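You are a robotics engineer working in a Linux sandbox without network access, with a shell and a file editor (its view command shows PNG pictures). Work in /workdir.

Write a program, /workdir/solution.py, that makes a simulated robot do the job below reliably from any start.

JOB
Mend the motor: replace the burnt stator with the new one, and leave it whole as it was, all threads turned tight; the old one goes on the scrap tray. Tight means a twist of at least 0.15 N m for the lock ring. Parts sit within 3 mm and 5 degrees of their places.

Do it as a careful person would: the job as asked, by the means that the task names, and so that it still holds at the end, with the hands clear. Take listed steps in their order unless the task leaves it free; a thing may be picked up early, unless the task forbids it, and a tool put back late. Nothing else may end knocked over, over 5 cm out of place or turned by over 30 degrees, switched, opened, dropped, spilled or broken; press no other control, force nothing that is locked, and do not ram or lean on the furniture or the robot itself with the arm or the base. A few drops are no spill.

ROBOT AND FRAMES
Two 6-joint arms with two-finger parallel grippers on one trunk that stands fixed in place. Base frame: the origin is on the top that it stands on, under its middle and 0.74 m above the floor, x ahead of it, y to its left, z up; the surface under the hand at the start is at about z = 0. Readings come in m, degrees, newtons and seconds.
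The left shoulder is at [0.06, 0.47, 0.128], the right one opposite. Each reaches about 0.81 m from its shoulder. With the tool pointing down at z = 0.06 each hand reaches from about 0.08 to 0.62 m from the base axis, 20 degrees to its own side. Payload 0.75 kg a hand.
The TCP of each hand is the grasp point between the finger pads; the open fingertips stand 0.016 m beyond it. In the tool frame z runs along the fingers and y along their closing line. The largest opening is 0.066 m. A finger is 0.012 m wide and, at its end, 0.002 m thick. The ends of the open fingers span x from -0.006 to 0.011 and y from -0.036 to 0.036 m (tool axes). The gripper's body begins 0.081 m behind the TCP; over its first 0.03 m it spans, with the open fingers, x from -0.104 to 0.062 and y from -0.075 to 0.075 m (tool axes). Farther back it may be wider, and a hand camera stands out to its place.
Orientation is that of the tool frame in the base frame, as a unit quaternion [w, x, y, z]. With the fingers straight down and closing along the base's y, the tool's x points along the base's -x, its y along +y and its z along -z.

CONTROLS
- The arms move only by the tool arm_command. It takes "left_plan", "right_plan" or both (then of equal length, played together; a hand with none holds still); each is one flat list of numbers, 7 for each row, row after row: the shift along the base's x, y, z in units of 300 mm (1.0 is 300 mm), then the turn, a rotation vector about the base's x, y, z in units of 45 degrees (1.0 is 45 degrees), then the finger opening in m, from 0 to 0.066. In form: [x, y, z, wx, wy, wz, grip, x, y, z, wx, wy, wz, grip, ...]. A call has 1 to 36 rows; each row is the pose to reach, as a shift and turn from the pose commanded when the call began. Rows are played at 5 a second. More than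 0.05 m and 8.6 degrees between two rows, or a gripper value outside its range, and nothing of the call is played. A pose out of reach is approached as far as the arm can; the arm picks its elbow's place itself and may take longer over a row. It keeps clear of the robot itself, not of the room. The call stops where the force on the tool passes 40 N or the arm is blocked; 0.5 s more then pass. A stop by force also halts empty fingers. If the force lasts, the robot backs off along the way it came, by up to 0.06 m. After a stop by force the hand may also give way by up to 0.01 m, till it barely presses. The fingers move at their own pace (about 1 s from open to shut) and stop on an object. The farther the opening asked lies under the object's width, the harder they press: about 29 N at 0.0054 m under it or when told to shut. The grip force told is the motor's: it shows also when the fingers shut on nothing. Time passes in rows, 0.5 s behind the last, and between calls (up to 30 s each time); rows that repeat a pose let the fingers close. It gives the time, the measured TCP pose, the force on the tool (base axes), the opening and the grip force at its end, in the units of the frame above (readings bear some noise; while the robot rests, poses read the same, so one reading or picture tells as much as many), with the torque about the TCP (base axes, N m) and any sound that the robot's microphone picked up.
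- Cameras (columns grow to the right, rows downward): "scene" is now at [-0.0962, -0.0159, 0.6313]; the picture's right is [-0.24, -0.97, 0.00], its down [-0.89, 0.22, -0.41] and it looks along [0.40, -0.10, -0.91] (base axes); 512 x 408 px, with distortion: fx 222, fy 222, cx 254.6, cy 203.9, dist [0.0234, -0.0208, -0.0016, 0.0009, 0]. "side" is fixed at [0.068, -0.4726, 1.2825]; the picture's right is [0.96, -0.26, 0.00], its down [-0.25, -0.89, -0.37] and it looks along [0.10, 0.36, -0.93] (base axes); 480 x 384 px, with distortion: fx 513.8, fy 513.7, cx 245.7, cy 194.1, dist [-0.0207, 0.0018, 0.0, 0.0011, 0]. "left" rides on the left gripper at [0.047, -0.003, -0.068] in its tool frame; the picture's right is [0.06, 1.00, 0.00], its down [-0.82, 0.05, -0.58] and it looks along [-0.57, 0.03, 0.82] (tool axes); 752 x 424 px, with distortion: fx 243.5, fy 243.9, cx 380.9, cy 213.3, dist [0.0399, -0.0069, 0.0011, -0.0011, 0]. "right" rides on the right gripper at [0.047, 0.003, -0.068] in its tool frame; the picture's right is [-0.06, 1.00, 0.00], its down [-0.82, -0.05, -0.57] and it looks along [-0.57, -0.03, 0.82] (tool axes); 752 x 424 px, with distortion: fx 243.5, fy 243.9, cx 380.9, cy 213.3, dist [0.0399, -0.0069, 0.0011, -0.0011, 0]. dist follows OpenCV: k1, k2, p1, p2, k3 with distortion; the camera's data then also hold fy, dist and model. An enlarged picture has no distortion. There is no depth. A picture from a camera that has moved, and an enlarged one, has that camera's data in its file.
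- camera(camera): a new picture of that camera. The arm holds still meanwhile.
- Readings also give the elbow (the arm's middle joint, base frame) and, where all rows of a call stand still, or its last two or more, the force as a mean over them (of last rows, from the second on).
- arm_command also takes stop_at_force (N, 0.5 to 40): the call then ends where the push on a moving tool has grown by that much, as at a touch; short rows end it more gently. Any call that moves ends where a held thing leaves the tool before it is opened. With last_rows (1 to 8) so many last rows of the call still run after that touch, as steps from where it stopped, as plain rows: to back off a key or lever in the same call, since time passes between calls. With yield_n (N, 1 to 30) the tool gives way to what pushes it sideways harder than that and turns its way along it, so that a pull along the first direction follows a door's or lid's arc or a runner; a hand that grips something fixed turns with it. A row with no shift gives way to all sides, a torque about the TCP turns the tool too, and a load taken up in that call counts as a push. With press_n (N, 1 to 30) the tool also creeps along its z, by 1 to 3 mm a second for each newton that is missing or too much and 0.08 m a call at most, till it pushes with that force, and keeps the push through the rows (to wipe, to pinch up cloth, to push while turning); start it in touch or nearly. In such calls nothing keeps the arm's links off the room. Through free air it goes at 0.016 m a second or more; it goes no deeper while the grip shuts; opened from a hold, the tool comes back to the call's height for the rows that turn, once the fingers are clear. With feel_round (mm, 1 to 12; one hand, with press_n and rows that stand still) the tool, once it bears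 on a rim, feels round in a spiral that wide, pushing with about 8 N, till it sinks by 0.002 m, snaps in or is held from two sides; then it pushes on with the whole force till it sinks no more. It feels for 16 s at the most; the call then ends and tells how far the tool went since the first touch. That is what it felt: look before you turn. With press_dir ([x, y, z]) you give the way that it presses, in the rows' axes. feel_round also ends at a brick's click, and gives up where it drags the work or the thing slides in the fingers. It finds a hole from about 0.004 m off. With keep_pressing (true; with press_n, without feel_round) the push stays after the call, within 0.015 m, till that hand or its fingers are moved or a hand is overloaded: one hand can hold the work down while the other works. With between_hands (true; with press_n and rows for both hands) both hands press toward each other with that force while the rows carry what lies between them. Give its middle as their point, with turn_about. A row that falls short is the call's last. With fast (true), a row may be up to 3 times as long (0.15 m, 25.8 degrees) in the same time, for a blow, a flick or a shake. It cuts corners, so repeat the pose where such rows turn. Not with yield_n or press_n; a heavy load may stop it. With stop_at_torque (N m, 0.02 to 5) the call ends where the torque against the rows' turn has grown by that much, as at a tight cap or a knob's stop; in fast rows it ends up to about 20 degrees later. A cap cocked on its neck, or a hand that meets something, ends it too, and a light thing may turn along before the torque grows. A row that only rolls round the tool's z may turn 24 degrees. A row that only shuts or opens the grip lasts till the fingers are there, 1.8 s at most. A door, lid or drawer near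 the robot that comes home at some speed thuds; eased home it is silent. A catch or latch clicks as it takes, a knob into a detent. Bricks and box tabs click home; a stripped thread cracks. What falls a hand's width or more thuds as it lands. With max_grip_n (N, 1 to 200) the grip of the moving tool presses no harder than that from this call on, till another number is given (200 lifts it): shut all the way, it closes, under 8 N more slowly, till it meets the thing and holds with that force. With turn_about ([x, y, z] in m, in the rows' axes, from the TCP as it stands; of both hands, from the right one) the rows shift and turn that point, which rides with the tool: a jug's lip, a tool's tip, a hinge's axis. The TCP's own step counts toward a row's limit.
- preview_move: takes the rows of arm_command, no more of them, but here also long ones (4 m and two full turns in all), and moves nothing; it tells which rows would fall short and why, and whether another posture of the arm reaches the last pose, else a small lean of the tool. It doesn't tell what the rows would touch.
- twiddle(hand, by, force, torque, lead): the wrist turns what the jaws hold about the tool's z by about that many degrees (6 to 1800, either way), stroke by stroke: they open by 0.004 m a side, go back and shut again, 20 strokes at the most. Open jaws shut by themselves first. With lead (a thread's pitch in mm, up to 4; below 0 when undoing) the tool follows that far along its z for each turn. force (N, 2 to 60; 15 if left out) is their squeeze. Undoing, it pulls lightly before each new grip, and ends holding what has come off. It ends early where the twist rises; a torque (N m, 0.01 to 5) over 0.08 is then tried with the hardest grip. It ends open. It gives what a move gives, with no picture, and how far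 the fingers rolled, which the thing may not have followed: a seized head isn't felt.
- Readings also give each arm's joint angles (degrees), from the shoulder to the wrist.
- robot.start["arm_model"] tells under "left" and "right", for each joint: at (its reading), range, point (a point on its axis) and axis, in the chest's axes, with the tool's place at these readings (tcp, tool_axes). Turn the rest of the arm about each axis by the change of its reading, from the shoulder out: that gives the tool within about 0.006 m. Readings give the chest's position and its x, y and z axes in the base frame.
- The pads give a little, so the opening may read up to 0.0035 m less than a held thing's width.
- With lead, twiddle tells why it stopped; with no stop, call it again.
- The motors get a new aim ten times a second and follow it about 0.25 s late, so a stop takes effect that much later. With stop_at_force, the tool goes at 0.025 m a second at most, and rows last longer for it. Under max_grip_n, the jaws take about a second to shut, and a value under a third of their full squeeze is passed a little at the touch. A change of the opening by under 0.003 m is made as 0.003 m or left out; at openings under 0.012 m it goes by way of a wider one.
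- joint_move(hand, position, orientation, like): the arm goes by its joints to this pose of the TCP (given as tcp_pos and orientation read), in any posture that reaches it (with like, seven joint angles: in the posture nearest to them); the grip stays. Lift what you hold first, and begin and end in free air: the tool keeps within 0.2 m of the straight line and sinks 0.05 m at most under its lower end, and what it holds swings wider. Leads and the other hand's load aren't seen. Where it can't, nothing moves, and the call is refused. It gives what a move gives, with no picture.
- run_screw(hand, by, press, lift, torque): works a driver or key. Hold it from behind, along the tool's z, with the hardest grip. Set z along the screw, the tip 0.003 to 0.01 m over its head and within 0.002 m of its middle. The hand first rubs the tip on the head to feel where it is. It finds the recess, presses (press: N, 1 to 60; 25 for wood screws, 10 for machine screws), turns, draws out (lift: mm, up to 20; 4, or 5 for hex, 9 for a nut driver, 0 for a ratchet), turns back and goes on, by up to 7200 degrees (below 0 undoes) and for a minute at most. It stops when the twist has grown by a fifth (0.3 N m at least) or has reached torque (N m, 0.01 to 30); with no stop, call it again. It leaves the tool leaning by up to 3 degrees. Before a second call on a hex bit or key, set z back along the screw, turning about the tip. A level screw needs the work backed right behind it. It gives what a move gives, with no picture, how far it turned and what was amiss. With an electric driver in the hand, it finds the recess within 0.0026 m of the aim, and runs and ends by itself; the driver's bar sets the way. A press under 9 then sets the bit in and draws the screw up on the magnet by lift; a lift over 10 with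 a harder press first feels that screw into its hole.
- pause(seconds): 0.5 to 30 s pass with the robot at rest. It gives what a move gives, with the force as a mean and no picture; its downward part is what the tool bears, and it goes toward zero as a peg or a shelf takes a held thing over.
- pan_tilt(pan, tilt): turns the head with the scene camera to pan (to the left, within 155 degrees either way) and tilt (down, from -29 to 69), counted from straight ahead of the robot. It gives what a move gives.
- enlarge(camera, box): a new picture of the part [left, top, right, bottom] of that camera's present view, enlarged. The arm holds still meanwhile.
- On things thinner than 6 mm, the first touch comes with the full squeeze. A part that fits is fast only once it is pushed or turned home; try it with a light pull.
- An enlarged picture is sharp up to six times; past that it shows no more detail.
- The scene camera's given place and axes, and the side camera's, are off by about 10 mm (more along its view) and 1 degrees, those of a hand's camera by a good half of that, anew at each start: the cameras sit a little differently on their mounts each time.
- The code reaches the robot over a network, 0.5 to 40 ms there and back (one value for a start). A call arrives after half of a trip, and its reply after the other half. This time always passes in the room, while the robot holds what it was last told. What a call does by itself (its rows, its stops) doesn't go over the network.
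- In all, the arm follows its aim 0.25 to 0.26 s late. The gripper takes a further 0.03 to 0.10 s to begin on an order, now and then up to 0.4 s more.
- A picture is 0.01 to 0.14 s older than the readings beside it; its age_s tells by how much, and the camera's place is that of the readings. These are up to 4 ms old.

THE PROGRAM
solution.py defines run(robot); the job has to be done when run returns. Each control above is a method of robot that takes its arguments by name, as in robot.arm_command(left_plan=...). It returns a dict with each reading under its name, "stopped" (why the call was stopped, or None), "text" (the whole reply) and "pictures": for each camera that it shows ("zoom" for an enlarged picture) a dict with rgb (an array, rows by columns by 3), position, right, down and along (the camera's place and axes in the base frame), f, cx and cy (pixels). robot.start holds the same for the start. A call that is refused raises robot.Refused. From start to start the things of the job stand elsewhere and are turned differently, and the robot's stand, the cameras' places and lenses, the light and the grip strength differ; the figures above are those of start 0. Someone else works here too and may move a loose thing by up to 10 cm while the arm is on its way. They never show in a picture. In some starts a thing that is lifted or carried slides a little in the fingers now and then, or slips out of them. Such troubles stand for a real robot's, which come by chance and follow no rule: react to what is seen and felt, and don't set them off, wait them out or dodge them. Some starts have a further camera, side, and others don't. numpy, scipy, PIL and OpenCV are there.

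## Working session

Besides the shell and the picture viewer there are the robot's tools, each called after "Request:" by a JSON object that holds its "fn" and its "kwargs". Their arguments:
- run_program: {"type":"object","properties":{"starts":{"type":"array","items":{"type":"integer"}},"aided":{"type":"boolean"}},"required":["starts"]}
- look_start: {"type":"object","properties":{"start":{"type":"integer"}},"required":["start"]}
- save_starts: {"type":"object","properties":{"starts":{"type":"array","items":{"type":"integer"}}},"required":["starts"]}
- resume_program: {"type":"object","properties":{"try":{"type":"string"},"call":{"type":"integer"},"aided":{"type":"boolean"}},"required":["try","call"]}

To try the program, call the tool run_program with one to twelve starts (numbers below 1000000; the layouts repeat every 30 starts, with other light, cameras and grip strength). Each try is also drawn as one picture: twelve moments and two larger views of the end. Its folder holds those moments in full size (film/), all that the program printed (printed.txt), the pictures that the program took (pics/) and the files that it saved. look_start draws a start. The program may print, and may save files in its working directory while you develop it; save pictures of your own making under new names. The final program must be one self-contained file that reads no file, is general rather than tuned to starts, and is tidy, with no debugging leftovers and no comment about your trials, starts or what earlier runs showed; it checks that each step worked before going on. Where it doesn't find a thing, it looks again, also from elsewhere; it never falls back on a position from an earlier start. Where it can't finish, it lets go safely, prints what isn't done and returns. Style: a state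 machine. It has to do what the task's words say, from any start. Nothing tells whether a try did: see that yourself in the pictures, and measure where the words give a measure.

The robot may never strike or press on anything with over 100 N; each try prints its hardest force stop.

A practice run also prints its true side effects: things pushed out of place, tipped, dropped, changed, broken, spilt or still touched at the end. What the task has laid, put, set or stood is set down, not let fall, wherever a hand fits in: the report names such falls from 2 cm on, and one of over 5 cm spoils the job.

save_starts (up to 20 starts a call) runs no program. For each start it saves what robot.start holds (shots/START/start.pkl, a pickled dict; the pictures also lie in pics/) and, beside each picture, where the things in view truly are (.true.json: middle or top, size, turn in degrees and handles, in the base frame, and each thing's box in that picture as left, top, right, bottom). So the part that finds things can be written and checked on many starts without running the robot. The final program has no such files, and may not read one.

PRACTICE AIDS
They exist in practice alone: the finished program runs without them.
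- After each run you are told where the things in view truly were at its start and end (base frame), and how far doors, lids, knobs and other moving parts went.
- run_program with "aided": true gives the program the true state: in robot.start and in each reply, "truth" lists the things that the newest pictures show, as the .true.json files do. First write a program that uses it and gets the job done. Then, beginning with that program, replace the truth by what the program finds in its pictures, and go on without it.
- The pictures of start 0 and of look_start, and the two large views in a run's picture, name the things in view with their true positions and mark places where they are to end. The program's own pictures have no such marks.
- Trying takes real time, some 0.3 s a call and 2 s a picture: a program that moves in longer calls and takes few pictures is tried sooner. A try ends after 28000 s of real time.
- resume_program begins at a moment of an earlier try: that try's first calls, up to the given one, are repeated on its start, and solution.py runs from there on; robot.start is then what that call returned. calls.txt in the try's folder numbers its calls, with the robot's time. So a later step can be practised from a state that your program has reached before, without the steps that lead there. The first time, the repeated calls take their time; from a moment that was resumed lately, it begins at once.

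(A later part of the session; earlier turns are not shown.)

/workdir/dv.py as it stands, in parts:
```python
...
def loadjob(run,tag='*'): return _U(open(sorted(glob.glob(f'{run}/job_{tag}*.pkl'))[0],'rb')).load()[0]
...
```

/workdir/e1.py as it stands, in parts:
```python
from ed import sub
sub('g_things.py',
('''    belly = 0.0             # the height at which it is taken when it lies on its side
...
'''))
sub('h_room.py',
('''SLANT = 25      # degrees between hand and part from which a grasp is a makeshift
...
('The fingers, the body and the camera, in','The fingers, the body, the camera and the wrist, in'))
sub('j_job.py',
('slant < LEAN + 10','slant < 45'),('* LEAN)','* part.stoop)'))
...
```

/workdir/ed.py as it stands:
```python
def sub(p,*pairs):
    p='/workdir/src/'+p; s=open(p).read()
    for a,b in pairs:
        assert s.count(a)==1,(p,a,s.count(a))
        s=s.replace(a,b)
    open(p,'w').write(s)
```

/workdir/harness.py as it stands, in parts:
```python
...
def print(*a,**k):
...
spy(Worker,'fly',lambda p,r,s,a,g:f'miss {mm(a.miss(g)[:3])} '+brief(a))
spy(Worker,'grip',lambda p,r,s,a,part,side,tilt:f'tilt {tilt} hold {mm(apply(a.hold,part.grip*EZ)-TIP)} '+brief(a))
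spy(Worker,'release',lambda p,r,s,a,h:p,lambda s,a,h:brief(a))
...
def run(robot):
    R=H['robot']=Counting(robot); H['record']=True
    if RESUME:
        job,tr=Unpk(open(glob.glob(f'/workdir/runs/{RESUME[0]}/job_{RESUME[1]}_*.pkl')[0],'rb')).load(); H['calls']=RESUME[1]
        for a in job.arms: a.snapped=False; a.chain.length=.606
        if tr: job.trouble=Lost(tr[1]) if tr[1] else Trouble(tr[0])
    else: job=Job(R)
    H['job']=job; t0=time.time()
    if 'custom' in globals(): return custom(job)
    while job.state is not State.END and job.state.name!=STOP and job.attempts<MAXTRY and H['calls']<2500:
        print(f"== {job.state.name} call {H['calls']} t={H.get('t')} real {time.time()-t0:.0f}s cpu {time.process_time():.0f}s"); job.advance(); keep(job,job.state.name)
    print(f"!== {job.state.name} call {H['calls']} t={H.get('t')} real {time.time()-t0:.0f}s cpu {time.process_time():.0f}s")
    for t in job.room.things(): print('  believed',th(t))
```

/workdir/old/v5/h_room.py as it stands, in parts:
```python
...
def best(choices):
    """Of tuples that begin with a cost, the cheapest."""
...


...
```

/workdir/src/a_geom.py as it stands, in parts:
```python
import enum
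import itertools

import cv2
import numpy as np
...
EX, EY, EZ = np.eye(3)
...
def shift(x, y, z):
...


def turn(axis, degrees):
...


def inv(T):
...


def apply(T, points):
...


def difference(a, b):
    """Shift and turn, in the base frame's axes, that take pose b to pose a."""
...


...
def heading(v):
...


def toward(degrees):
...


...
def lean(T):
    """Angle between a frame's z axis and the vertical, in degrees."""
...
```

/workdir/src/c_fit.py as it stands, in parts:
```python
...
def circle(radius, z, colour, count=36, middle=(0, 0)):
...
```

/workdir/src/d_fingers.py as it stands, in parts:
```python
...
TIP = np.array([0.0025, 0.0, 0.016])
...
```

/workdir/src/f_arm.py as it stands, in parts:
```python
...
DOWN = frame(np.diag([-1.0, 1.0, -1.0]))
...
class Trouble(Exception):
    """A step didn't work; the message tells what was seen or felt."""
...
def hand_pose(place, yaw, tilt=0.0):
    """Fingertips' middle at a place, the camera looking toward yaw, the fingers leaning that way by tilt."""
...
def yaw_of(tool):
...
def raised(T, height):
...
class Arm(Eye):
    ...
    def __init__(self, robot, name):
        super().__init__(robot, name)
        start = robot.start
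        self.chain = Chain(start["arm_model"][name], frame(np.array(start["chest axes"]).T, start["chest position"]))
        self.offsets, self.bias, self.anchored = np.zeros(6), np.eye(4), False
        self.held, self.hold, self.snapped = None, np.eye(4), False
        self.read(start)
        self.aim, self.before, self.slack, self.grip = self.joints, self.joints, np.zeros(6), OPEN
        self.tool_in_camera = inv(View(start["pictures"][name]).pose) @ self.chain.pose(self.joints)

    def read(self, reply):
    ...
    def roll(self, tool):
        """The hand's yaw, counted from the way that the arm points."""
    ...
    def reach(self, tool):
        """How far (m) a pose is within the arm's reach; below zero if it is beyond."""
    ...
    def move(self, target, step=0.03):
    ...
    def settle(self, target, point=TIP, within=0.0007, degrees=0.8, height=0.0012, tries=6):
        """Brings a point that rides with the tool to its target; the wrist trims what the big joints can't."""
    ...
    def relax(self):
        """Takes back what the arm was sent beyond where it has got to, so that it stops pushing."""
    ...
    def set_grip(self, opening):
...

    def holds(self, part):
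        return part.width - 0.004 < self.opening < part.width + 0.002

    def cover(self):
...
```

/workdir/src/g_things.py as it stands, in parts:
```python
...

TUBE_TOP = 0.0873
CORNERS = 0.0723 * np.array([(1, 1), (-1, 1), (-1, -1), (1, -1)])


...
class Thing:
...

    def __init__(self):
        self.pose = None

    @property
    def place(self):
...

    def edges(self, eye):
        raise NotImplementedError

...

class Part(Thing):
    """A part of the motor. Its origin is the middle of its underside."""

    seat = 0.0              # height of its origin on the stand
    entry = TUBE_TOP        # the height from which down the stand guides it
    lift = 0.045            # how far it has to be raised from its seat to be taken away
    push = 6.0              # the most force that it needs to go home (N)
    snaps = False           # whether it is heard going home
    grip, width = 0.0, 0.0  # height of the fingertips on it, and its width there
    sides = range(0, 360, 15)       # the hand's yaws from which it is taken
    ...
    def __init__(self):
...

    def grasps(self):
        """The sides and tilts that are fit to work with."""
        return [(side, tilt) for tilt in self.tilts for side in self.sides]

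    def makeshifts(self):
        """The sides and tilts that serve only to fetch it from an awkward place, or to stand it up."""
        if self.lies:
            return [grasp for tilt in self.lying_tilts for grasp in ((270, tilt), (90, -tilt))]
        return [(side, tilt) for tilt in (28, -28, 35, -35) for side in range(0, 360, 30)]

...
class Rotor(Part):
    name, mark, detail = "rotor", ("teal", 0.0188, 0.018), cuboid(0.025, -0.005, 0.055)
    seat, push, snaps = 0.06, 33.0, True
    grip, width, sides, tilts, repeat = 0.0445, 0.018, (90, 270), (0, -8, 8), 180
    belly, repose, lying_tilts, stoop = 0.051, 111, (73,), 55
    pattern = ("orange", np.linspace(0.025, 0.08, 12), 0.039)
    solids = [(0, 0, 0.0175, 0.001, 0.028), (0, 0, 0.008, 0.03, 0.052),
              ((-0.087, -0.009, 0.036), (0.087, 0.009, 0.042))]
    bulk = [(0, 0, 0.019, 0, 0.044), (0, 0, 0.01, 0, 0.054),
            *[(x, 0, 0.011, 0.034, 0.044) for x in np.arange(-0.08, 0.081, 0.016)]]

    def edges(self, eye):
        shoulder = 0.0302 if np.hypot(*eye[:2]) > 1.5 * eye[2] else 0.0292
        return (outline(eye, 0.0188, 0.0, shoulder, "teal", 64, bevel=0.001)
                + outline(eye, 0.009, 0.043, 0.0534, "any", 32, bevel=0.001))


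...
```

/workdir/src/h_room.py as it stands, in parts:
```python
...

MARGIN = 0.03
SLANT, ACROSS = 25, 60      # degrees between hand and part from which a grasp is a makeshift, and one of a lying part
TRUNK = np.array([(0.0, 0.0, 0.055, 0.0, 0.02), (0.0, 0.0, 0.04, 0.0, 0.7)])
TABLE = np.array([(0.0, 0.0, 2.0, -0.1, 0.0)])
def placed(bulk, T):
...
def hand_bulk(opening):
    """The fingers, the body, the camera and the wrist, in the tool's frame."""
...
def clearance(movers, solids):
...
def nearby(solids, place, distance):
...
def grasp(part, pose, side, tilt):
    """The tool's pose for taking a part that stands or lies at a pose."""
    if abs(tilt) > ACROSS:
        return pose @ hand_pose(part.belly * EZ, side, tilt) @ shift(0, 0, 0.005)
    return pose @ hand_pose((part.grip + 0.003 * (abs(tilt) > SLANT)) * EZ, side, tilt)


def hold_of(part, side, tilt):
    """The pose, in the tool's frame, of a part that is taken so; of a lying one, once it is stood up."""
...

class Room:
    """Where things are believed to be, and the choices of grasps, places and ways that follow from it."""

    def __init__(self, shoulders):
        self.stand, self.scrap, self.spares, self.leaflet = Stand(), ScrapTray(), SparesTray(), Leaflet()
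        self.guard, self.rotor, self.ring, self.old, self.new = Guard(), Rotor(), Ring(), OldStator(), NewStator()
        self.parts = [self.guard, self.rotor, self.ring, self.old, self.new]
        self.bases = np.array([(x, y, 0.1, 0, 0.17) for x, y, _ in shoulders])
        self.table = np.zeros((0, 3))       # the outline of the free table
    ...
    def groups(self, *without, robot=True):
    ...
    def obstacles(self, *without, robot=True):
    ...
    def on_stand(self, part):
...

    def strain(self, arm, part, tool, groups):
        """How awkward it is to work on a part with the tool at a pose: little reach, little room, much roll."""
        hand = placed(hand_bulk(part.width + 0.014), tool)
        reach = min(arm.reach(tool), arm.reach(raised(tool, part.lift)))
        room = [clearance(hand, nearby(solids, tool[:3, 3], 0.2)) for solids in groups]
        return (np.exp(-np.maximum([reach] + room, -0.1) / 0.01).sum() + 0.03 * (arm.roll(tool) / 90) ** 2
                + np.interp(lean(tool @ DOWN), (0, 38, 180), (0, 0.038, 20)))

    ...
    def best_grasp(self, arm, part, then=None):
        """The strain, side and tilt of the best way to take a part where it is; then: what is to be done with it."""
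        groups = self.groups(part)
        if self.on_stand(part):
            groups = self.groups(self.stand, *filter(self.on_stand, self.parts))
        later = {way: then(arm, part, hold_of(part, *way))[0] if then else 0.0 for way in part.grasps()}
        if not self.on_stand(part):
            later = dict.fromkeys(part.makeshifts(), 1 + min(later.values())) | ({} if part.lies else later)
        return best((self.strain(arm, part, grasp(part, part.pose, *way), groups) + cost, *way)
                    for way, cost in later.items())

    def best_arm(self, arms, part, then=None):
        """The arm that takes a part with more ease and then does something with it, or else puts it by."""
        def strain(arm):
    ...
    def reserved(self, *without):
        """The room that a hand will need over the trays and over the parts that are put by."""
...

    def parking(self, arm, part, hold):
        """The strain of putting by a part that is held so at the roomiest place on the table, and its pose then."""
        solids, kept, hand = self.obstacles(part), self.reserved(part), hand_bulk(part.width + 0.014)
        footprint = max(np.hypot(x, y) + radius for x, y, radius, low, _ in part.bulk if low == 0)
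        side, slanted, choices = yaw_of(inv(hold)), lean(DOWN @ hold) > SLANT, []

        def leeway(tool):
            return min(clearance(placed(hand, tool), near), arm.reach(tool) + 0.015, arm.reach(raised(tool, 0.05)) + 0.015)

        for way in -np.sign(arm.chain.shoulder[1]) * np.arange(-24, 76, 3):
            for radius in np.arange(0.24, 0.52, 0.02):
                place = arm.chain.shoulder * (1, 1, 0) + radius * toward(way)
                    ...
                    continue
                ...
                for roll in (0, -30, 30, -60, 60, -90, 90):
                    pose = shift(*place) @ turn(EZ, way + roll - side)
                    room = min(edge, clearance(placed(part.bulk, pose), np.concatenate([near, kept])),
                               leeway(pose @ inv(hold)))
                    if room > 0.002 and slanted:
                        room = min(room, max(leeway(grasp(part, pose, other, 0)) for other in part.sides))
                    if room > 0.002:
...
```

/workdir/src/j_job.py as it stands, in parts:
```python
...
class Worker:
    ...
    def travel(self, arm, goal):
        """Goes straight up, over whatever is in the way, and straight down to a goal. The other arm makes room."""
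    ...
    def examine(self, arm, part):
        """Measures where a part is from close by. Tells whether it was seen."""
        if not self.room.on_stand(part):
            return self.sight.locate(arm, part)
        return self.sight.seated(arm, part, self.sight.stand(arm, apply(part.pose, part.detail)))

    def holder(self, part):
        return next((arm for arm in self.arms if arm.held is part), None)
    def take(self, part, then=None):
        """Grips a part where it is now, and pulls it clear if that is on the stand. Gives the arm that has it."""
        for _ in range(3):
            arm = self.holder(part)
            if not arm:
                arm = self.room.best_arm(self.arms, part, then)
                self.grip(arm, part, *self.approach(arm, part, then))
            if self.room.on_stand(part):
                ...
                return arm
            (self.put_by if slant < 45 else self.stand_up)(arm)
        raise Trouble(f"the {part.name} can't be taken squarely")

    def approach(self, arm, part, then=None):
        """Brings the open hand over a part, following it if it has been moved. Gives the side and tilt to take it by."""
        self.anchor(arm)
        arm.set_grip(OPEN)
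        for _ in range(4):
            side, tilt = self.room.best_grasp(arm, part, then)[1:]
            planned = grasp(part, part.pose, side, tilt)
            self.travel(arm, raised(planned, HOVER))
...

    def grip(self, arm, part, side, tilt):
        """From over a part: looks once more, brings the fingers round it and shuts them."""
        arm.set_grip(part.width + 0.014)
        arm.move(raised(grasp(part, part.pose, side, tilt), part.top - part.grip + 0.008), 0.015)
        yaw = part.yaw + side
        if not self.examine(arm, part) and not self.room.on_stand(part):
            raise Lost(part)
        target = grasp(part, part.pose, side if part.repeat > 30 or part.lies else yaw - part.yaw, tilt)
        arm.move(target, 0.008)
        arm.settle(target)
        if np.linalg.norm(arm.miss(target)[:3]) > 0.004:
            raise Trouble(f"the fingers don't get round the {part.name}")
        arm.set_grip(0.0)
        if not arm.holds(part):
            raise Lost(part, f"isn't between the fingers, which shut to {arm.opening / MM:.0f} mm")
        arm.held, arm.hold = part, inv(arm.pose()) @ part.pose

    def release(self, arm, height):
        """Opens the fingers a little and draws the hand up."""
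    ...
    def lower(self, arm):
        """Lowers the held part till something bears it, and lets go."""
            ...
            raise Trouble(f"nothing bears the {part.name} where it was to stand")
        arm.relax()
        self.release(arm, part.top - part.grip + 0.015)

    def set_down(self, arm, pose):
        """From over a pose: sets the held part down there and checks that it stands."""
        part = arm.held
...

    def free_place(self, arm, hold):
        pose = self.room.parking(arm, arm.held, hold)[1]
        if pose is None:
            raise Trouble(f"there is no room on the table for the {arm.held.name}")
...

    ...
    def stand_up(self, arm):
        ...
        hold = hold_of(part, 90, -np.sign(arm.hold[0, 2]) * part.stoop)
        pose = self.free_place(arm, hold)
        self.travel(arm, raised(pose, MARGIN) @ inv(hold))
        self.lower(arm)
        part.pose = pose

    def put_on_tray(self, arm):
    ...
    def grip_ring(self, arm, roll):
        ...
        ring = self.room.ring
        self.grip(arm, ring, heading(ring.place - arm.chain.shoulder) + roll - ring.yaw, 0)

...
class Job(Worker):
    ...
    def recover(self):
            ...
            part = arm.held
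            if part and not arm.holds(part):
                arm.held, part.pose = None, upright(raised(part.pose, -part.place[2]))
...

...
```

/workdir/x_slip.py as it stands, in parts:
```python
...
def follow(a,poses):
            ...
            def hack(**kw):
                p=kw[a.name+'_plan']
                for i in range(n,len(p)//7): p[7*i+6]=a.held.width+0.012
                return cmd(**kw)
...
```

```bash
cd /workdir && cat > t_e.py <<'E'
from ed import sub
sub('g_things.py',
('''    def __init__(self):
        super().__init__()
        self.home_yaw = 0.0
''','''    def __init__(self):
        super().__init__()
        self.home_yaw, self.missed = 0.0, []    # its turn on the stand; tool poses at which taking it has failed
'''),
('''    def grasps(self):
''','''    def waist(self, tilt):
        """The height on it at which a hand of some tilt takes it, and its width there."""
        return self.belly if abs(tilt) > ACROSS else self.grip + 0.003 * (abs(tilt) > SLANT), self.width

    def grasps(self):
'''),
('''    seat, push, snaps = 0.06, 33.0, True
''','''    seat, entry, push, snaps = 0.06, 0.0797, 33.0, True
'''),
('0.051, 111, (73,), 55','0.051, 111, (73, 96, 111), 55'),
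('''    def edges(self, eye):
        shoulder =''','''    def waist(self, tilt):
        return (0.014, 0.0376) if abs(tilt) > 90 else super().waist(tilt)   # by the bell, or else by the nut

    def edges(self, eye):
        shoulder ='''),
('''TUBE_TOP = 0.0873
''','''TUBE_TOP = 0.0873
SLANT, ACROSS = 25, 60      # degrees between hand and part from which a grasp is a makeshift, and one of a lying part
'''))
sub('h_room.py',
('''SLANT, ACROSS = 25, 60      # degrees between hand and part from which a grasp is a makeshift, and one of a lying part
''',''),
('''    if abs(tilt) > ACROSS:
        return pose @ hand_pose(part.belly * EZ, side, tilt) @ shift(0, 0, 0.005)
    return pose @ hand_pose((part.grip + 0.003 * (abs(tilt) > SLANT)) * EZ, side, tilt)
''','''    return pose @ hand_pose(part.waist(tilt)[0] * EZ, side, tilt) @ shift(0, 0, 0.005 * (abs(tilt) > ACROSS))


def alike(a, b):
    """Whether two poses of the tool put the fingers in about the same places."""
    return (np.linalg.norm(apply(a, TIP) - apply(b, TIP)) < 0.012
            and abs(a[:3, 1] @ b[:3, 1]) > 0.94 and a[:3, 2] @ b[:3, 2] > 0.96)
'''),
('''    def strain(self, arm, part, tool, groups):
        """How awkward it is to work on a part with the tool at a pose: little reach, little room, much roll."""
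        hand = placed(hand_bulk(part.width + 0.014), tool)
''','''    def strain(self, arm, part, tool, groups, tilt=0):
        """How awkward it is to work on a part with the tool at a pose: little reach, little room, much roll."""
        hand = placed(hand_bulk(part.waist(tilt)[1] + SPARE), tool)
'''),
('''            later = dict.fromkeys(part.makeshifts(), 1 + min(later.values())) | ({} if part.lies else later)
        return best((self.strain(arm, part, grasp(part, part.pose, *way), groups) + cost, *way)
                    for way, cost in later.items())
''','''            later = {(side, tilt): min(later.values()) + (2 if part.waist(tilt)[1] > part.width else 1)
                     for side, tilt in part.makeshifts()} | ({} if part.lies else later)
        tools = {way: grasp(part, part.pose, *way) for way in later}
        return best((self.strain(arm, part, tool, groups, way[1]) + later[way]
                     + 3 * sum(alike(tool, other) for other in part.missed), *way) for way, tool in tools.items())
'''),
('''    def parking(self, arm, part, hold):
        """The strain of putting by a part that is held so at the roomiest place on the table, and its pose then."""
        solids, kept, hand = self.obstacles(part), self.reserved(part), hand_bulk(part.width + 0.014)
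''','''    def parking(self, arm, part, hold, stance=np.eye(4)):
        """The strain of putting by a part that is held so at the roomiest place on the table, and its pose then."""
        solids, kept, hand = self.obstacles(part), self.reserved(part), hand_bulk(part.width + SPARE)
'''),
('''        side, slanted, choices = yaw_of(inv(hold)), lean(DOWN @ hold) > SLANT, []
''','''        side, slanted, choices = yaw_of(stance @ inv(hold)), lean(DOWN @ hold) > SLANT, []
        regrasps = part.makeshifts()[:2] if lean(stance) > 50 else [(other, 0) for other in part.sides]
'''),
('pose = shift(*place) @ turn(EZ, way + roll - side)\n','pose = shift(*place) @ turn(EZ, way + roll - side) @ stance\n'),
('max(leeway(grasp(part, pose, other, 0)) for other in part.sides))','max(leeway(grasp(part, pose, *other)) for other in regrasps))'),
('MARGIN = 0.03\n','MARGIN = 0.03\nSPARE = 0.014       # by how much the fingers open wider than a part\n'))
sub('f_arm.py',
('self.held, self.hold, self.snapped = None, np.eye(4), False','self.held, self.hold, self.span, self.snapped = None, np.eye(4), 0.0, False'),
('''    def holds(self, part):
        return part.width - 0.004 < self.opening < part.width + 0.002
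''','''    def holds(self):
        """Whether the fingers are as far apart as what they were shut on is wide."""
        return self.span - 0.004 < self.opening < self.span + 0.002
'''))
sub('j_job.py',
('''        for _ in range(3):
            arm = self.holder(part)
''','''        for _ in range(4):
            arm = self.holder(part)
'''),
('''            (self.put_by if slant < 45 else self.stand_up)(arm)
''','''            (self.put_by if slant < 45 else self.lay_clear if arm.span > part.width else self.stand_up)(arm)
'''),
('''        arm.set_grip(part.width + 0.014)
        arm.move(raised(grasp(part, part.pose, side, tilt)''','''        arm.span = part.waist(tilt)[1]
        arm.set_grip(arm.span + SPARE)
        arm.move(raised(grasp(part, part.pose, side, tilt)'''),
('''        arm.move(target, 0.008)
        arm.settle(target)
''','''        if not self.room.on_stand(part):
            part.missed.append(target)
        arm.move(target, 0.008)
        arm.settle(target)
'''),
('if not arm.holds(part):\n            raise','if not arm.holds():\n            raise'),
('arm.held, arm.hold = part, inv(arm.pose()) @ part.pose\n','arm.held, arm.hold, part.missed = part, inv(arm.pose()) @ part.pose, []\n'),
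('''        arm.set_grip(part.width + 0.014)
        arm.move(raised(arm.pose(), height), 0.008)''','''        arm.set_grip(arm.span + SPARE)
        arm.move(raised(arm.pose(), height), 0.008)'''),
('''    def free_place(self, arm, hold):
        pose = self.room.parking(arm, arm.held, hold)[1]
''','''    def free_place(self, arm, hold, stance=np.eye(4)):
        pose = self.room.parking(arm, arm.held, hold, stance)[1]
'''),
('''        pose = self.free_place(arm, hold)
        self.travel(arm, raised(pose, MARGIN) @ inv(hold))
        self.lower(arm)
        part.pose = pose
''','''        self.leave(arm, self.free_place(arm, hold), hold)

    def lay_clear(self, arm):
        """Lays the rotor, taken lying by its bell, where there is room to take it by its nut."""
        stance = shift(0, 0, 0.029) @ turn(EX, arm.held.repose)
        self.leave(arm, self.free_place(arm, arm.hold, stance), arm.hold)

    def leave(self, arm, pose, hold):
        part = arm.held
        self.travel(arm, raised(pose, MARGIN) @ inv(hold))
        self.lower(arm)
        part.pose = pose
'''),
('''        arm.relax()
        self.release(arm, part.top - part.grip + 0.012)
''','''        arm.relax()
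        if not self.room.on_stand(part):
            raise Trouble(f"the {part.name} has slipped off the stand's axis")
        self.release(arm, part.top - part.grip + 0.012)
'''),
('if part and not arm.holds(part):','if part and not arm.holds():'))
E
python3 t_e.py; sed -i 's/a.held.width+0.012/a.span+0.012/' x_slip.py; python3 - <<'E'
s=open('/workdir/harness.py').read()
s=s.replace("for a in job.arms: a.snapped=False; a.chain.length=.606","for a in job.arms: a.snapped=False; a.__dict__.setdefault('span',a.held.width if a.held else 0)\n        for p in job.room.parts: p.__dict__.setdefault('missed',[])")
open('/workdir/harness.py','w').write(s)
E
cat > t_x.py <<'E'
from t_bench import *
for run,tag in (('runs/047_start66','167_'),('runs/047_start74','612_'),('runs/045_start16','*RECOVER')):
    job=loadjob(run,tag); r=job.room; p=r.rotor
    for q in r.parts: q.missed=[]
    print(run,p.place,lean(p.pose),p.yaw)
    for arm in job.arms:
        print(' ',arm.name,[(w,round(r.strain(arm,p,grasp(p,p.pose,*w),r.groups(p),w[1]),2)) for w in p.makeshifts()] if p.lies else '', r.best_grasp(arm,p))
    arm=r.best_arm(job.arms,p); _,s,t=r.best_grasp(arm,p); hold=inv(grasp(p,p.pose,s,t))@p.pose; t0=time.time()
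    c,pose=r.parking(arm,p,hold,shift(0,0,.029)@turn(EX,111)); print(arm.name,s,t,c,pose[:3,3],heading(pose[:3,2]),time.time()-t0)
    p.pose=pose; print('  then',r.best_grasp(arm,p),arm.roll(pose@inv(hold)))
E
python3 t_x.py
```

```text
runs/047_start66 [ 0.1085 -0.1966  0.0192] 90.14762161126613 134.66605546011857
  left [((270, 73), np.float64(32.37)), ((90, -73), np.float64(40.85)), ((270, 96), np.float64(22027.14)), ((90, -96), np.float64(22026.96)), ((270, 111), np.float64(22027.08)), ((90, -111), np.float64(22027.04))] (np.float64(33.37065044957211), 270, 73)
  right [((270, 73), np.float64(5.06)), ((90, -73), np.float64(6.93)), ((270, 96), np.float64(9.97)), ((90, -96), np.float64(12.75)), ((270, 111), np.float64(169.4)), ((90, -111), np.float64(218.8))] (np.float64(6.055378449048064), 270, 73)
right 270 73 1.5389471734056919 [ 0.5164 -0.6182  0.029 ] -108.0 0.5799703598022461
  then (np.float64(1.1638130158965183), 270, 73) -69.49763805805102
runs/047_start74 [ 0.3665 -0.0501  0.0296] 110.95348323884113 -151.40454926185214
  left [((270, 73), np.float64(12676.78)), ((90, -73), np.float64(23.4)), ((270, 96), np.float64(144.12)), ((90, -96), np.float64(0.35)), ((270, 111), np.float64(7.91)), ((90, -111), np.float64(8.61))] (np.float64(2.3481398313155095), 90, -96)
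  right [((270, 73), np.float64(81.26)), ((90, -73), np.float64(67.39)), ((270, 96), np.float64(2.35)), ((90, -96), np.float64(0.6)), ((270, 111), np.float64(0.39)), ((90, -111), np.float64(0.74))] (np.float64(2.3944288413110426), 270, 111)
left 90 -96 0.6855820933869488 [0.2971 0.5076 0.029 ] 99.0 1.8363289833068848
  then (np.float64(1.0520642758029621), 270, 73) -105.21497315937779
runs/045_start16 [ 0.1901 -0.0782  0.0226] 107.80254199101743 -93.46365400727892
  left [((270, 73), np.float64(22050.85)), ((90, -73), np.float64(22031.47)), ((270, 96), np.float64(735.76)), ((90, -96), np.float64(459.87)), ((270, 111), np.float64(5.4)), ((90, -111), np.float64(3.9))] (np.float64(5.903576749699592), 90, -111)
  right [((270, 73), np.float64(22050.84)), ((90, -73), np.float64(22031.48)), ((270, 96), np.float64(43.71)), ((90, -96), np.float64(27.45)), ((270, 111), np.float64(1.78)), ((90, -111), np.float64(1.66))] (np.float64(3.6551454877005765), 90, -111)
right 90 -111 0.36758159835231163 [ 0.412  -0.3952  0.029 ] -108.00000000000003 2.337780714035034
  then (np.float64(1.0677417838892418), 90, -73) 61.478282947696584
```

```bash
cd /workdir && grep -n "side, tilt\|grasp(\|hold_of\|\*way\|waist" src/*.py | cut -c1-190
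```

```text
src/g_things.py:141:    def waist(self, tilt):
src/g_things.py:147:        return [(side, tilt) for tilt in self.tilts for side in self.sides]
src/g_things.py:153:        return [(side, tilt) for tilt in (28, -28, 35, -35) for side in range(0, 360, 30)]
src/g_things.py:203:    def waist(self, tilt):
src/g_things.py:204:        return (0.014, 0.0376) if abs(tilt) > 90 else super().waist(tilt)   # by the bell, or else by the nut
src/h_room.py:59:def grasp(part, pose, side, tilt):
src/h_room.py:61:    return pose @ hand_pose(part.waist(tilt)[0] * EZ, side, tilt) @ shift(0, 0, 0.005 * (abs(tilt) > ACROSS))
src/h_room.py:70:def hold_of(part, side, tilt):
src/h_room.py:72:    return inv(grasp(part, np.eye(4), side, np.clip(tilt, -part.stoop, part.stoop)))
src/h_room.py:118:        hand = placed(hand_bulk(part.waist(tilt)[1] + SPARE), tool)
src/h_room.py:137:    def best_grasp(self, arm, part, then=None):
src/h_room.py:142:        later = {way: then(arm, part, hold_of(part, *way))[0] if then else 0.0 for way in part.grasps()}
src/h_room.py:144:            later = {(side, tilt): min(later.values()) + (2 if part.waist(tilt)[1] > part.width else 1)
src/h_room.py:145:                     for side, tilt in part.makeshifts()} | ({} if part.lies else later)
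src/h_room.py:146:        tools = {way: grasp(part, part.pose, *way) for way in later}
src/h_room.py:148:                     + 3 * sum(alike(tool, other) for other in part.missed), *way) for way, tool in tools.items())
src/h_room.py:153:            cost, side, tilt = self.best_grasp(arm, part, then)
src/h_room.py:154:            return cost if then else cost + self.parking(arm, part, hold_of(part, side, tilt))[0]
src/h_room.py:188:                        room = min(room, max(leeway(grasp(part, pose, *other)) for other in regrasps))
src/j_job.py:144:            side, tilt = self.room.best_grasp(arm, part, then)[1:]
src/j_job.py:145:            planned = grasp(part, part.pose, side, tilt)
src/j_job.py:152:            change = difference(grasp(part, part.pose, side, tilt), planned)
src/j_job.py:154:                return side, tilt
src/j_job.py:157:    def grip(self, arm, part, side, tilt):
src/j_job.py:159:        arm.span = part.waist(tilt)[1]
src/j_job.py:161:        arm.move(raised(grasp(part, part.pose, side, tilt), part.top - part.grip + 0.008), 0.015)
src/j_job.py:165:        target = grasp(part, part.pose, side if part.repeat > 30 or part.lies else yaw - part.yaw, tilt)
src/j_job.py:217:        hold = hold_of(part, 90, -np.sign(arm.hold[0, 2]) * part.stoop)
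```

```bash
cd /workdir && cat > t_e.py <<'E'
from ed import sub
sub('a_geom.py',('import itertools\n','import itertools\nimport typing\n'))
sub('g_things.py',
('''class Part(Thing):
''','''class Grasp(typing.NamedTuple):
    """A way to take a part: the hand's yaw and tilt to it, the fingertips' height on it, and its width there."""

    side: float
    tilt: float
    height: float
    width: float

    def tool(self, pose):
        """The tool's pose for a part that stands or lies at a pose."""
        past_axis = shift(0, 0, 0.005 * (abs(self.tilt) > ACROSS))
        return pose @ hand_pose(self.height * EZ, self.side, self.tilt) @ past_axis


class Part(Thing):
'''),
('''    def waist(self, tilt):
        """The height on it at which a hand of some tilt takes it, and its width there."""
        return self.belly if abs(tilt) > ACROSS else self.grip + 0.003 * (abs(tilt) > SLANT), self.width

    def grasps(self):
        """The sides and tilts that are fit to work with."""
        return [(side, tilt) for tilt in self.tilts for side in self.sides]

    def makeshifts(self):
        """The sides and tilts that serve only to fetch it from an awkward place, or to stand it up."""
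        if self.lies:
            return [grasp for tilt in self.lying_tilts for grasp in ((270, tilt), (90, -tilt))]
        return [(side, tilt) for tilt in (28, -28, 35, -35) for side in range(0, 360, 30)]
''','''    def grasp(self, side, tilt=0):
        height = self.belly if abs(tilt) > ACROSS else self.grip + 0.003 * (abs(tilt) > SLANT)
        return Grasp(side, tilt, height, self.width)

    def grasps(self):
        """The grasps that are fit to work with."""
        return [self.grasp(side, tilt) for tilt in self.tilts for side in self.sides]

    def lying_grasps(self):
        return [self.grasp(side, sign * tilt) for tilt in self.lying_tilts for side, sign in ((270, 1), (90, -1))]

    def makeshifts(self):
        """The grasps that serve only to fetch it from an awkward place, or to stand it up."""
        if self.lies:
            return self.lying_grasps()
        return [self.grasp(side, tilt) for tilt in (28, -28, 35, -35) for side in range(0, 360, 30)]

    def hold(self, side, tilt):
        """Its pose in the tool's frame when it is taken so; if it lay, once it is stood up."""
        return inv(self.grasp(side, np.clip(tilt, -self.stoop, self.stoop)).tool(np.eye(4)))
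'''),
('0.051, 111, (73, 96, 111), 55','0.051, 111, (73,), 55'),
('''    def waist(self, tilt):
        return (0.014, 0.0376) if abs(tilt) > 90 else super().waist(tilt)   # by the bell, or else by the nut
''','''    def makeshifts(self):
        by_bell = [Grasp(side + roll, sign * tilt, 0.014, 0.0376)
                   for side, sign in ((270, 1), (90, -1)) for roll in (0, -20, 20) for tilt in (72, 85, 98, 111)]
        return super().makeshifts() + (by_bell if self.lies else [])
'''))
s=open('src/h_room.py').read()
a=s.index('def grasp(part, pose'); b=s.index('def alike'); s=s[:a]+s[b:]
a=s.index('def hold_of'); b=s.index('class Room'); s=s[:a]+s[b:]
open('src/h_room.py','w').write(s)
sub('h_room.py',
('def strain(self, arm, part, tool, groups, tilt=0):','def strain(self, arm, part, tool, groups, width=0.0):'),
('hand_bulk(part.waist(tilt)[1] + SPARE)','hand_bulk(max(width, part.width) + SPARE)'),
('"""The strain, side and tilt of the best way to take a part where it is; then: what is to be done with it."""','"""The strain of the best grasp for a part where it is, and that grasp; then: what is to be done with it."""'),
('''        later = {way: then(arm, part, hold_of(part, *way))[0] if then else 0.0 for way in part.grasps()}
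''','''        later = {way: then(arm, part, part.hold(way.side, way.tilt))[0] if then else 0.0 for way in part.grasps()}
'''),
('''            later = {(side, tilt): min(later.values()) + (2 if part.waist(tilt)[1] > part.width else 1)
                     for side, tilt in part.makeshifts()} | ({} if part.lies else later)
        tools = {way: grasp(part, part.pose, *way) for way in later}
        return best((self.strain(arm, part, tool, groups, way[1]) + later[way]
                     + 3 * sum(alike(tool, other) for other in part.missed), *way) for way, tool in tools.items())
''','''            detours = {way: min(later.values()) + (2 if way.width > part.width else 1) for way in part.makeshifts()}
            later = detours if part.lies else detours | later
        return best((self.strain(arm, part, way.tool(part.pose), groups, way.width) + cost
                     + 3 * sum(alike(way.tool(part.pose), tool) for tool in part.missed), way)
                    for way, cost in later.items())
'''),
('''            cost, side, tilt = self.best_grasp(arm, part, then)
            return cost if then else cost + self.parking(arm, part, hold_of(part, side, tilt))[0]
''','''            cost, way = self.best_grasp(arm, part, then)
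            return cost if then else cost + self.parking(arm, part, part.hold(way.side, way.tilt))[0]
'''),
('''        footprint = max(np.hypot(x, y) + radius for x, y, radius, low, _ in part.bulk if low == 0)
''','''        lying = lean(stance) > 50
        footprint = max(np.hypot(x, y) + radius for x, y, radius, low, _ in part.bulk if low == 0 or lying)
'''),
('regrasps = part.makeshifts()[:2] if lean(stance) > 50 else [(other, 0) for other in part.sides]','regrasps = part.lying_grasps() if lying else [part.grasp(other) for other in part.sides]'),
('leeway(grasp(part, pose, *other))','leeway(other.tool(pose))'))
sub('j_job.py',
('self.grip(arm, part, *self.approach(arm, part, then))','self.grip(arm, part, self.approach(arm, part, then))'),
('Gives the side and tilt to take it by.','Gives the grasp to take it by.'),
('''            side, tilt = self.room.best_grasp(arm, part, then)[1:]
            planned = grasp(part, part.pose, side, tilt)
''','''            grasp = self.room.best_grasp(arm, part, then)[1]
            planned = grasp.tool(part.pose)
'''),
('difference(grasp(part, part.pose, side, tilt), planned)','difference(grasp.tool(part.pose), planned)'),
('return side, tilt','return grasp'),
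('def grip(self, arm, part, side, tilt):','def grip(self, arm, part, grasp):'),
('arm.span = part.waist(tilt)[1]','arm.span = grasp.width'),
('raised(grasp(part, part.pose, side, tilt), part.top','raised(grasp.tool(part.pose), part.top'),
('        yaw = part.yaw + side\n','        yaw = part.yaw\n'),
('''        target = grasp(part, part.pose, side if part.repeat > 30 or part.lies else yaw - part.yaw, tilt)
''','''        all_round = part.repeat <= 30 and not part.lies
        target = grasp.tool(part.pose @ turn(EZ, (yaw - part.yaw) * all_round))
'''),
('hold = hold_of(part, 90, -np.sign(arm.hold[0, 2]) * part.stoop)','hold = arm.held.hold(90, -90 * np.sign(arm.hold[0, 2]))'),
('''        part = arm.held
        hold = arm.held.hold''','''        hold = arm.held.hold'''),
('self.grip(arm, ring, heading(ring.place - arm.chain.shoulder) + roll - ring.yaw, 0)','self.grip(arm, ring, ring.grasp(heading(ring.place - arm.chain.shoulder) + roll - ring.yaw))'))
E
python3 t_e.py; sed -i "s/lambda p,r,s,a,part,side,tilt:f'tilt {tilt} /lambda p,r,s,a,part,g:f'{g.side:.0f} tilt {g.tilt} w {g.width} /" harness.py
cat > t_x.py <<'E'
from t_bench import *
for run,tag in (('runs/047_start66','167_'),('runs/047_start74','612_'),('runs/045_start16','*RECOVER')):
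    job=loadjob(run,tag); r=job.room; p=r.rotor
    for q in r.parts: q.missed=[]
    print(run,p.place,lean(p.pose),p.yaw)
    for arm in job.arms: print(' ',arm.name, r.best_grasp(arm,p))
    arm=r.best_arm(job.arms,p); _,g=r.best_grasp(arm,p); hold=inv(g.tool(p.pose))@p.pose; t0=time.time()
    c,pose=r.parking(arm,p,hold,shift(0,0,.029)@turn(EX,111)); print(arm.name,g,c,pose[:3,3],heading(pose[:3,2]),time.time()-t0)
    p.pose=pose; print('  then',r.best_grasp(arm,p),arm.roll(pose@inv(hold)))
E
python3 t_x.py; ls runs/047_start66/job_* runs/047_start74/job_* | sed 's/.*job_//' | tr '\n' ' '
```

```text
runs/047_start66 [ 0.1085 -0.1966  0.0192] 90.14762161126613 134.66605546011857
  left (np.float64(33.37065044957211), Grasp(side=270, tilt=73, height=0.051, width=0.018))
  right (np.float64(2.8143520885563444), Grasp(side=290, tilt=85, height=0.014, width=0.0376))
152_ROTOR_OFF.pkl 163_RECOVER.pkl 167_ROTOR_OFF.pkl 180_RECOVER.pkl 184_ROTOR_OFF.pkl 197_RECOVER.pkl 201_ROTOR_OFF.pkl 214_RECOVER.pkl 218_ROTOR_OFF.pkl 231_RECOVER.pkl 235_LET_GO.pkl 237_END.pkl 23_GUARD_OFF.pkl 51_ROTOR_OFF.pkl 67_RECOVER.pkl 182_SCRAP_STATOR.pkl 18_GUARD_OFF.pkl 220_FIT_STATOR.pkl 272_RING_ON.pkl 313_TIGHTEN.pkl 511_ROTOR_ON.pkl 53_ROTOR_OFF.pkl 571_RECOVER.pkl 575_ROTOR_ON.pkl 581_RECOVER.pkl 593_ROTOR_ON.pkl 608_RECOVER.pkl 612_ROTOR_ON.pkl 629_RECOVER.pkl 633_ROTOR_ON.pkl 650_RECOVER.pkl 654_ROTOR_ON.pkl 671_RECOVER.pkl 675_LET_GO.pkl 678_END.pkl 89_RING_OFF.pkl Traceback (most recent call last):
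  File "/workdir/t_x.py", line 8, in <module>
    c,pose=r.parking(arm,p,hold,shift(0,0,.029)@turn(EX,111)); print(arm.name,g,c,pose[:3,3],heading(pose[:3,2]),time.time()-t0)
                                                                                  ~~~~^^^^^^
TypeError: 'NoneType' object is not subscriptable
```

```bash
cd /workdir && cat > t_e.py <<'E'
from ed import sub
sub('h_room.py',
('''        lying = lean(stance) > 50
''',''),(' if low == 0 or lying)',' if low == 0)'),('part.lying_grasps() if lying else','part.lying_grasps() if lean(stance) > 50 else'))
E
python3 t_e.py; python3 t_x.py
```

```text
runs/047_start66 [ 0.1085 -0.1966  0.0192] 90.14762161126613 134.66605546011857
  left (np.float64(33.37065044957211), Grasp(side=270, tilt=73, height=0.051, width=0.018))
  right (np.float64(2.8143520885563444), Grasp(side=290, tilt=85, height=0.014, width=0.0376))Traceback (most recent call last):
  File "/workdir/t_x.py", line 8, in <module>
    c,pose=r.parking(arm,p,hold,shift(0,0,.029)@turn(EX,111)); print(arm.name,g,c,pose[:3,3],heading(pose[:3,2]),time.time()-t0)
                                                                                  ~~~~^^^^^^
TypeError: 'NoneType' object is not subscriptable
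```

```bash
cd /workdir && cat > t_x.py <<'E'
from t_bench import *
job=loadjob('runs/047_start66','167_'); r=job.room; p=r.rotor; arm=job.right
for q in r.parts: q.missed=[]
_,g=r.best_grasp(arm,p); hold=inv(g.tool(p.pose))@p.pose
solids,kept,hand=r.obstacles(p),r.reserved(p),hand_bulk(p.width+SPARE)
im=np.full((800,800,3),255,np.uint8); P=lambda q:(int(400-(q[1]+.3)*1000),int(750-q[0]*1000))
for s in solids[solids[:,2]<1]: cv2.circle(im,P(s),int(s[2]*1000),(150,150,150),1)
cv2.polylines(im,[np.array([P(q) for q in r.table])],True,(255,0,0))
for L in (111,95):
  stance=shift(0,0,.029)@turn(EX,L); side=yaw_of(stance@inv(hold)); out=[]
  for way in np.arange(-24,76,3):
    for radius in np.arange(.24,.52,.02):
        place=arm.chain.shoulder*(1,1,0)+radius*toward(way); near=nearby(solids,place,.2)
        edge=cv2.pointPolygonTest(r.table[:,:2].astype(np.float32),place[:2].tolist(),True)-.019
        for roll in range(-150,151,30):
            pose=shift(*place)@turn(EZ,way+roll-side)@stance; rest=shift(*place)@turn(EZ,way+roll-side)@shift(0,0,.029)@turn(EX,111)
            lw=lambda t:(clearance(placed(hand,t),near),min(arm.reach(t),arm.reach(raised(t,.05)))+.015)
            v=[edge,clearance(placed(p.bulk,pose),np.concatenate([near,kept])),*lw(pose@inv(hold)),*max((lw(o.tool(rest)) for o in p.lying_grasps()),key=min)]
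            out.append((min(v),place[:2].round(2),roll,np.round(v,3)))
  out.sort(key=lambda o:-o[0]); print(L)
  for o in out[:6]: print(*o[1:]); cv2.circle(im,P(o[1]),4,(0,0,255) if L>100 else (0,160,0),-1)
cv2.imwrite('v/a.png',im)
E
python3 t_x.py
```

```text
111
[ 0.13 -0.24] -90 [0.098 0.001 0.005 0.003 0.003 0.013]
[ 0.12 -0.24] -90 [ 0.101  0.001  0.003  0.003 -0.001  0.107]
[ 0.29 -0.54] -90 [ 0.005  0.001 -0.003  0.008  0.004  0.013]
[ 0.32 -0.43] 120 [ 0.078  0.001  0.003  0.072 -0.001 -0.003]
[ 0.49 -0.63] -60 [-0.004  0.02   0.004  0.104  0.005  0.007]
[ 0.3  -0.58] -90 [-0.005  0.001  0.002  0.026  0.025  0.129]
95
[ 0.17 -0.19] -120 [0.157 0.001 0.012 0.002 0.003 0.055]
[ 0.34 -0.22] 150 [ 0.035 -0.002  0.002  0.033  0.001  0.013]
[ 0.17 -0.17] -120 [ 0.165 -0.002  0.012  0.022 -0.002  0.072]
[ 0.37 -0.22] 150 [ 0.009 -0.001  0.006  0.032 -0.002  0.01 ]
[ 0.35 -0.26] 150 [ 0.012 -0.002 -0.002  0.035 -0.001  0.008]
[ 0.29 -0.41] 120 [ 0.083 -0.002  0.009  0.075 -0.003  0.   ]
```

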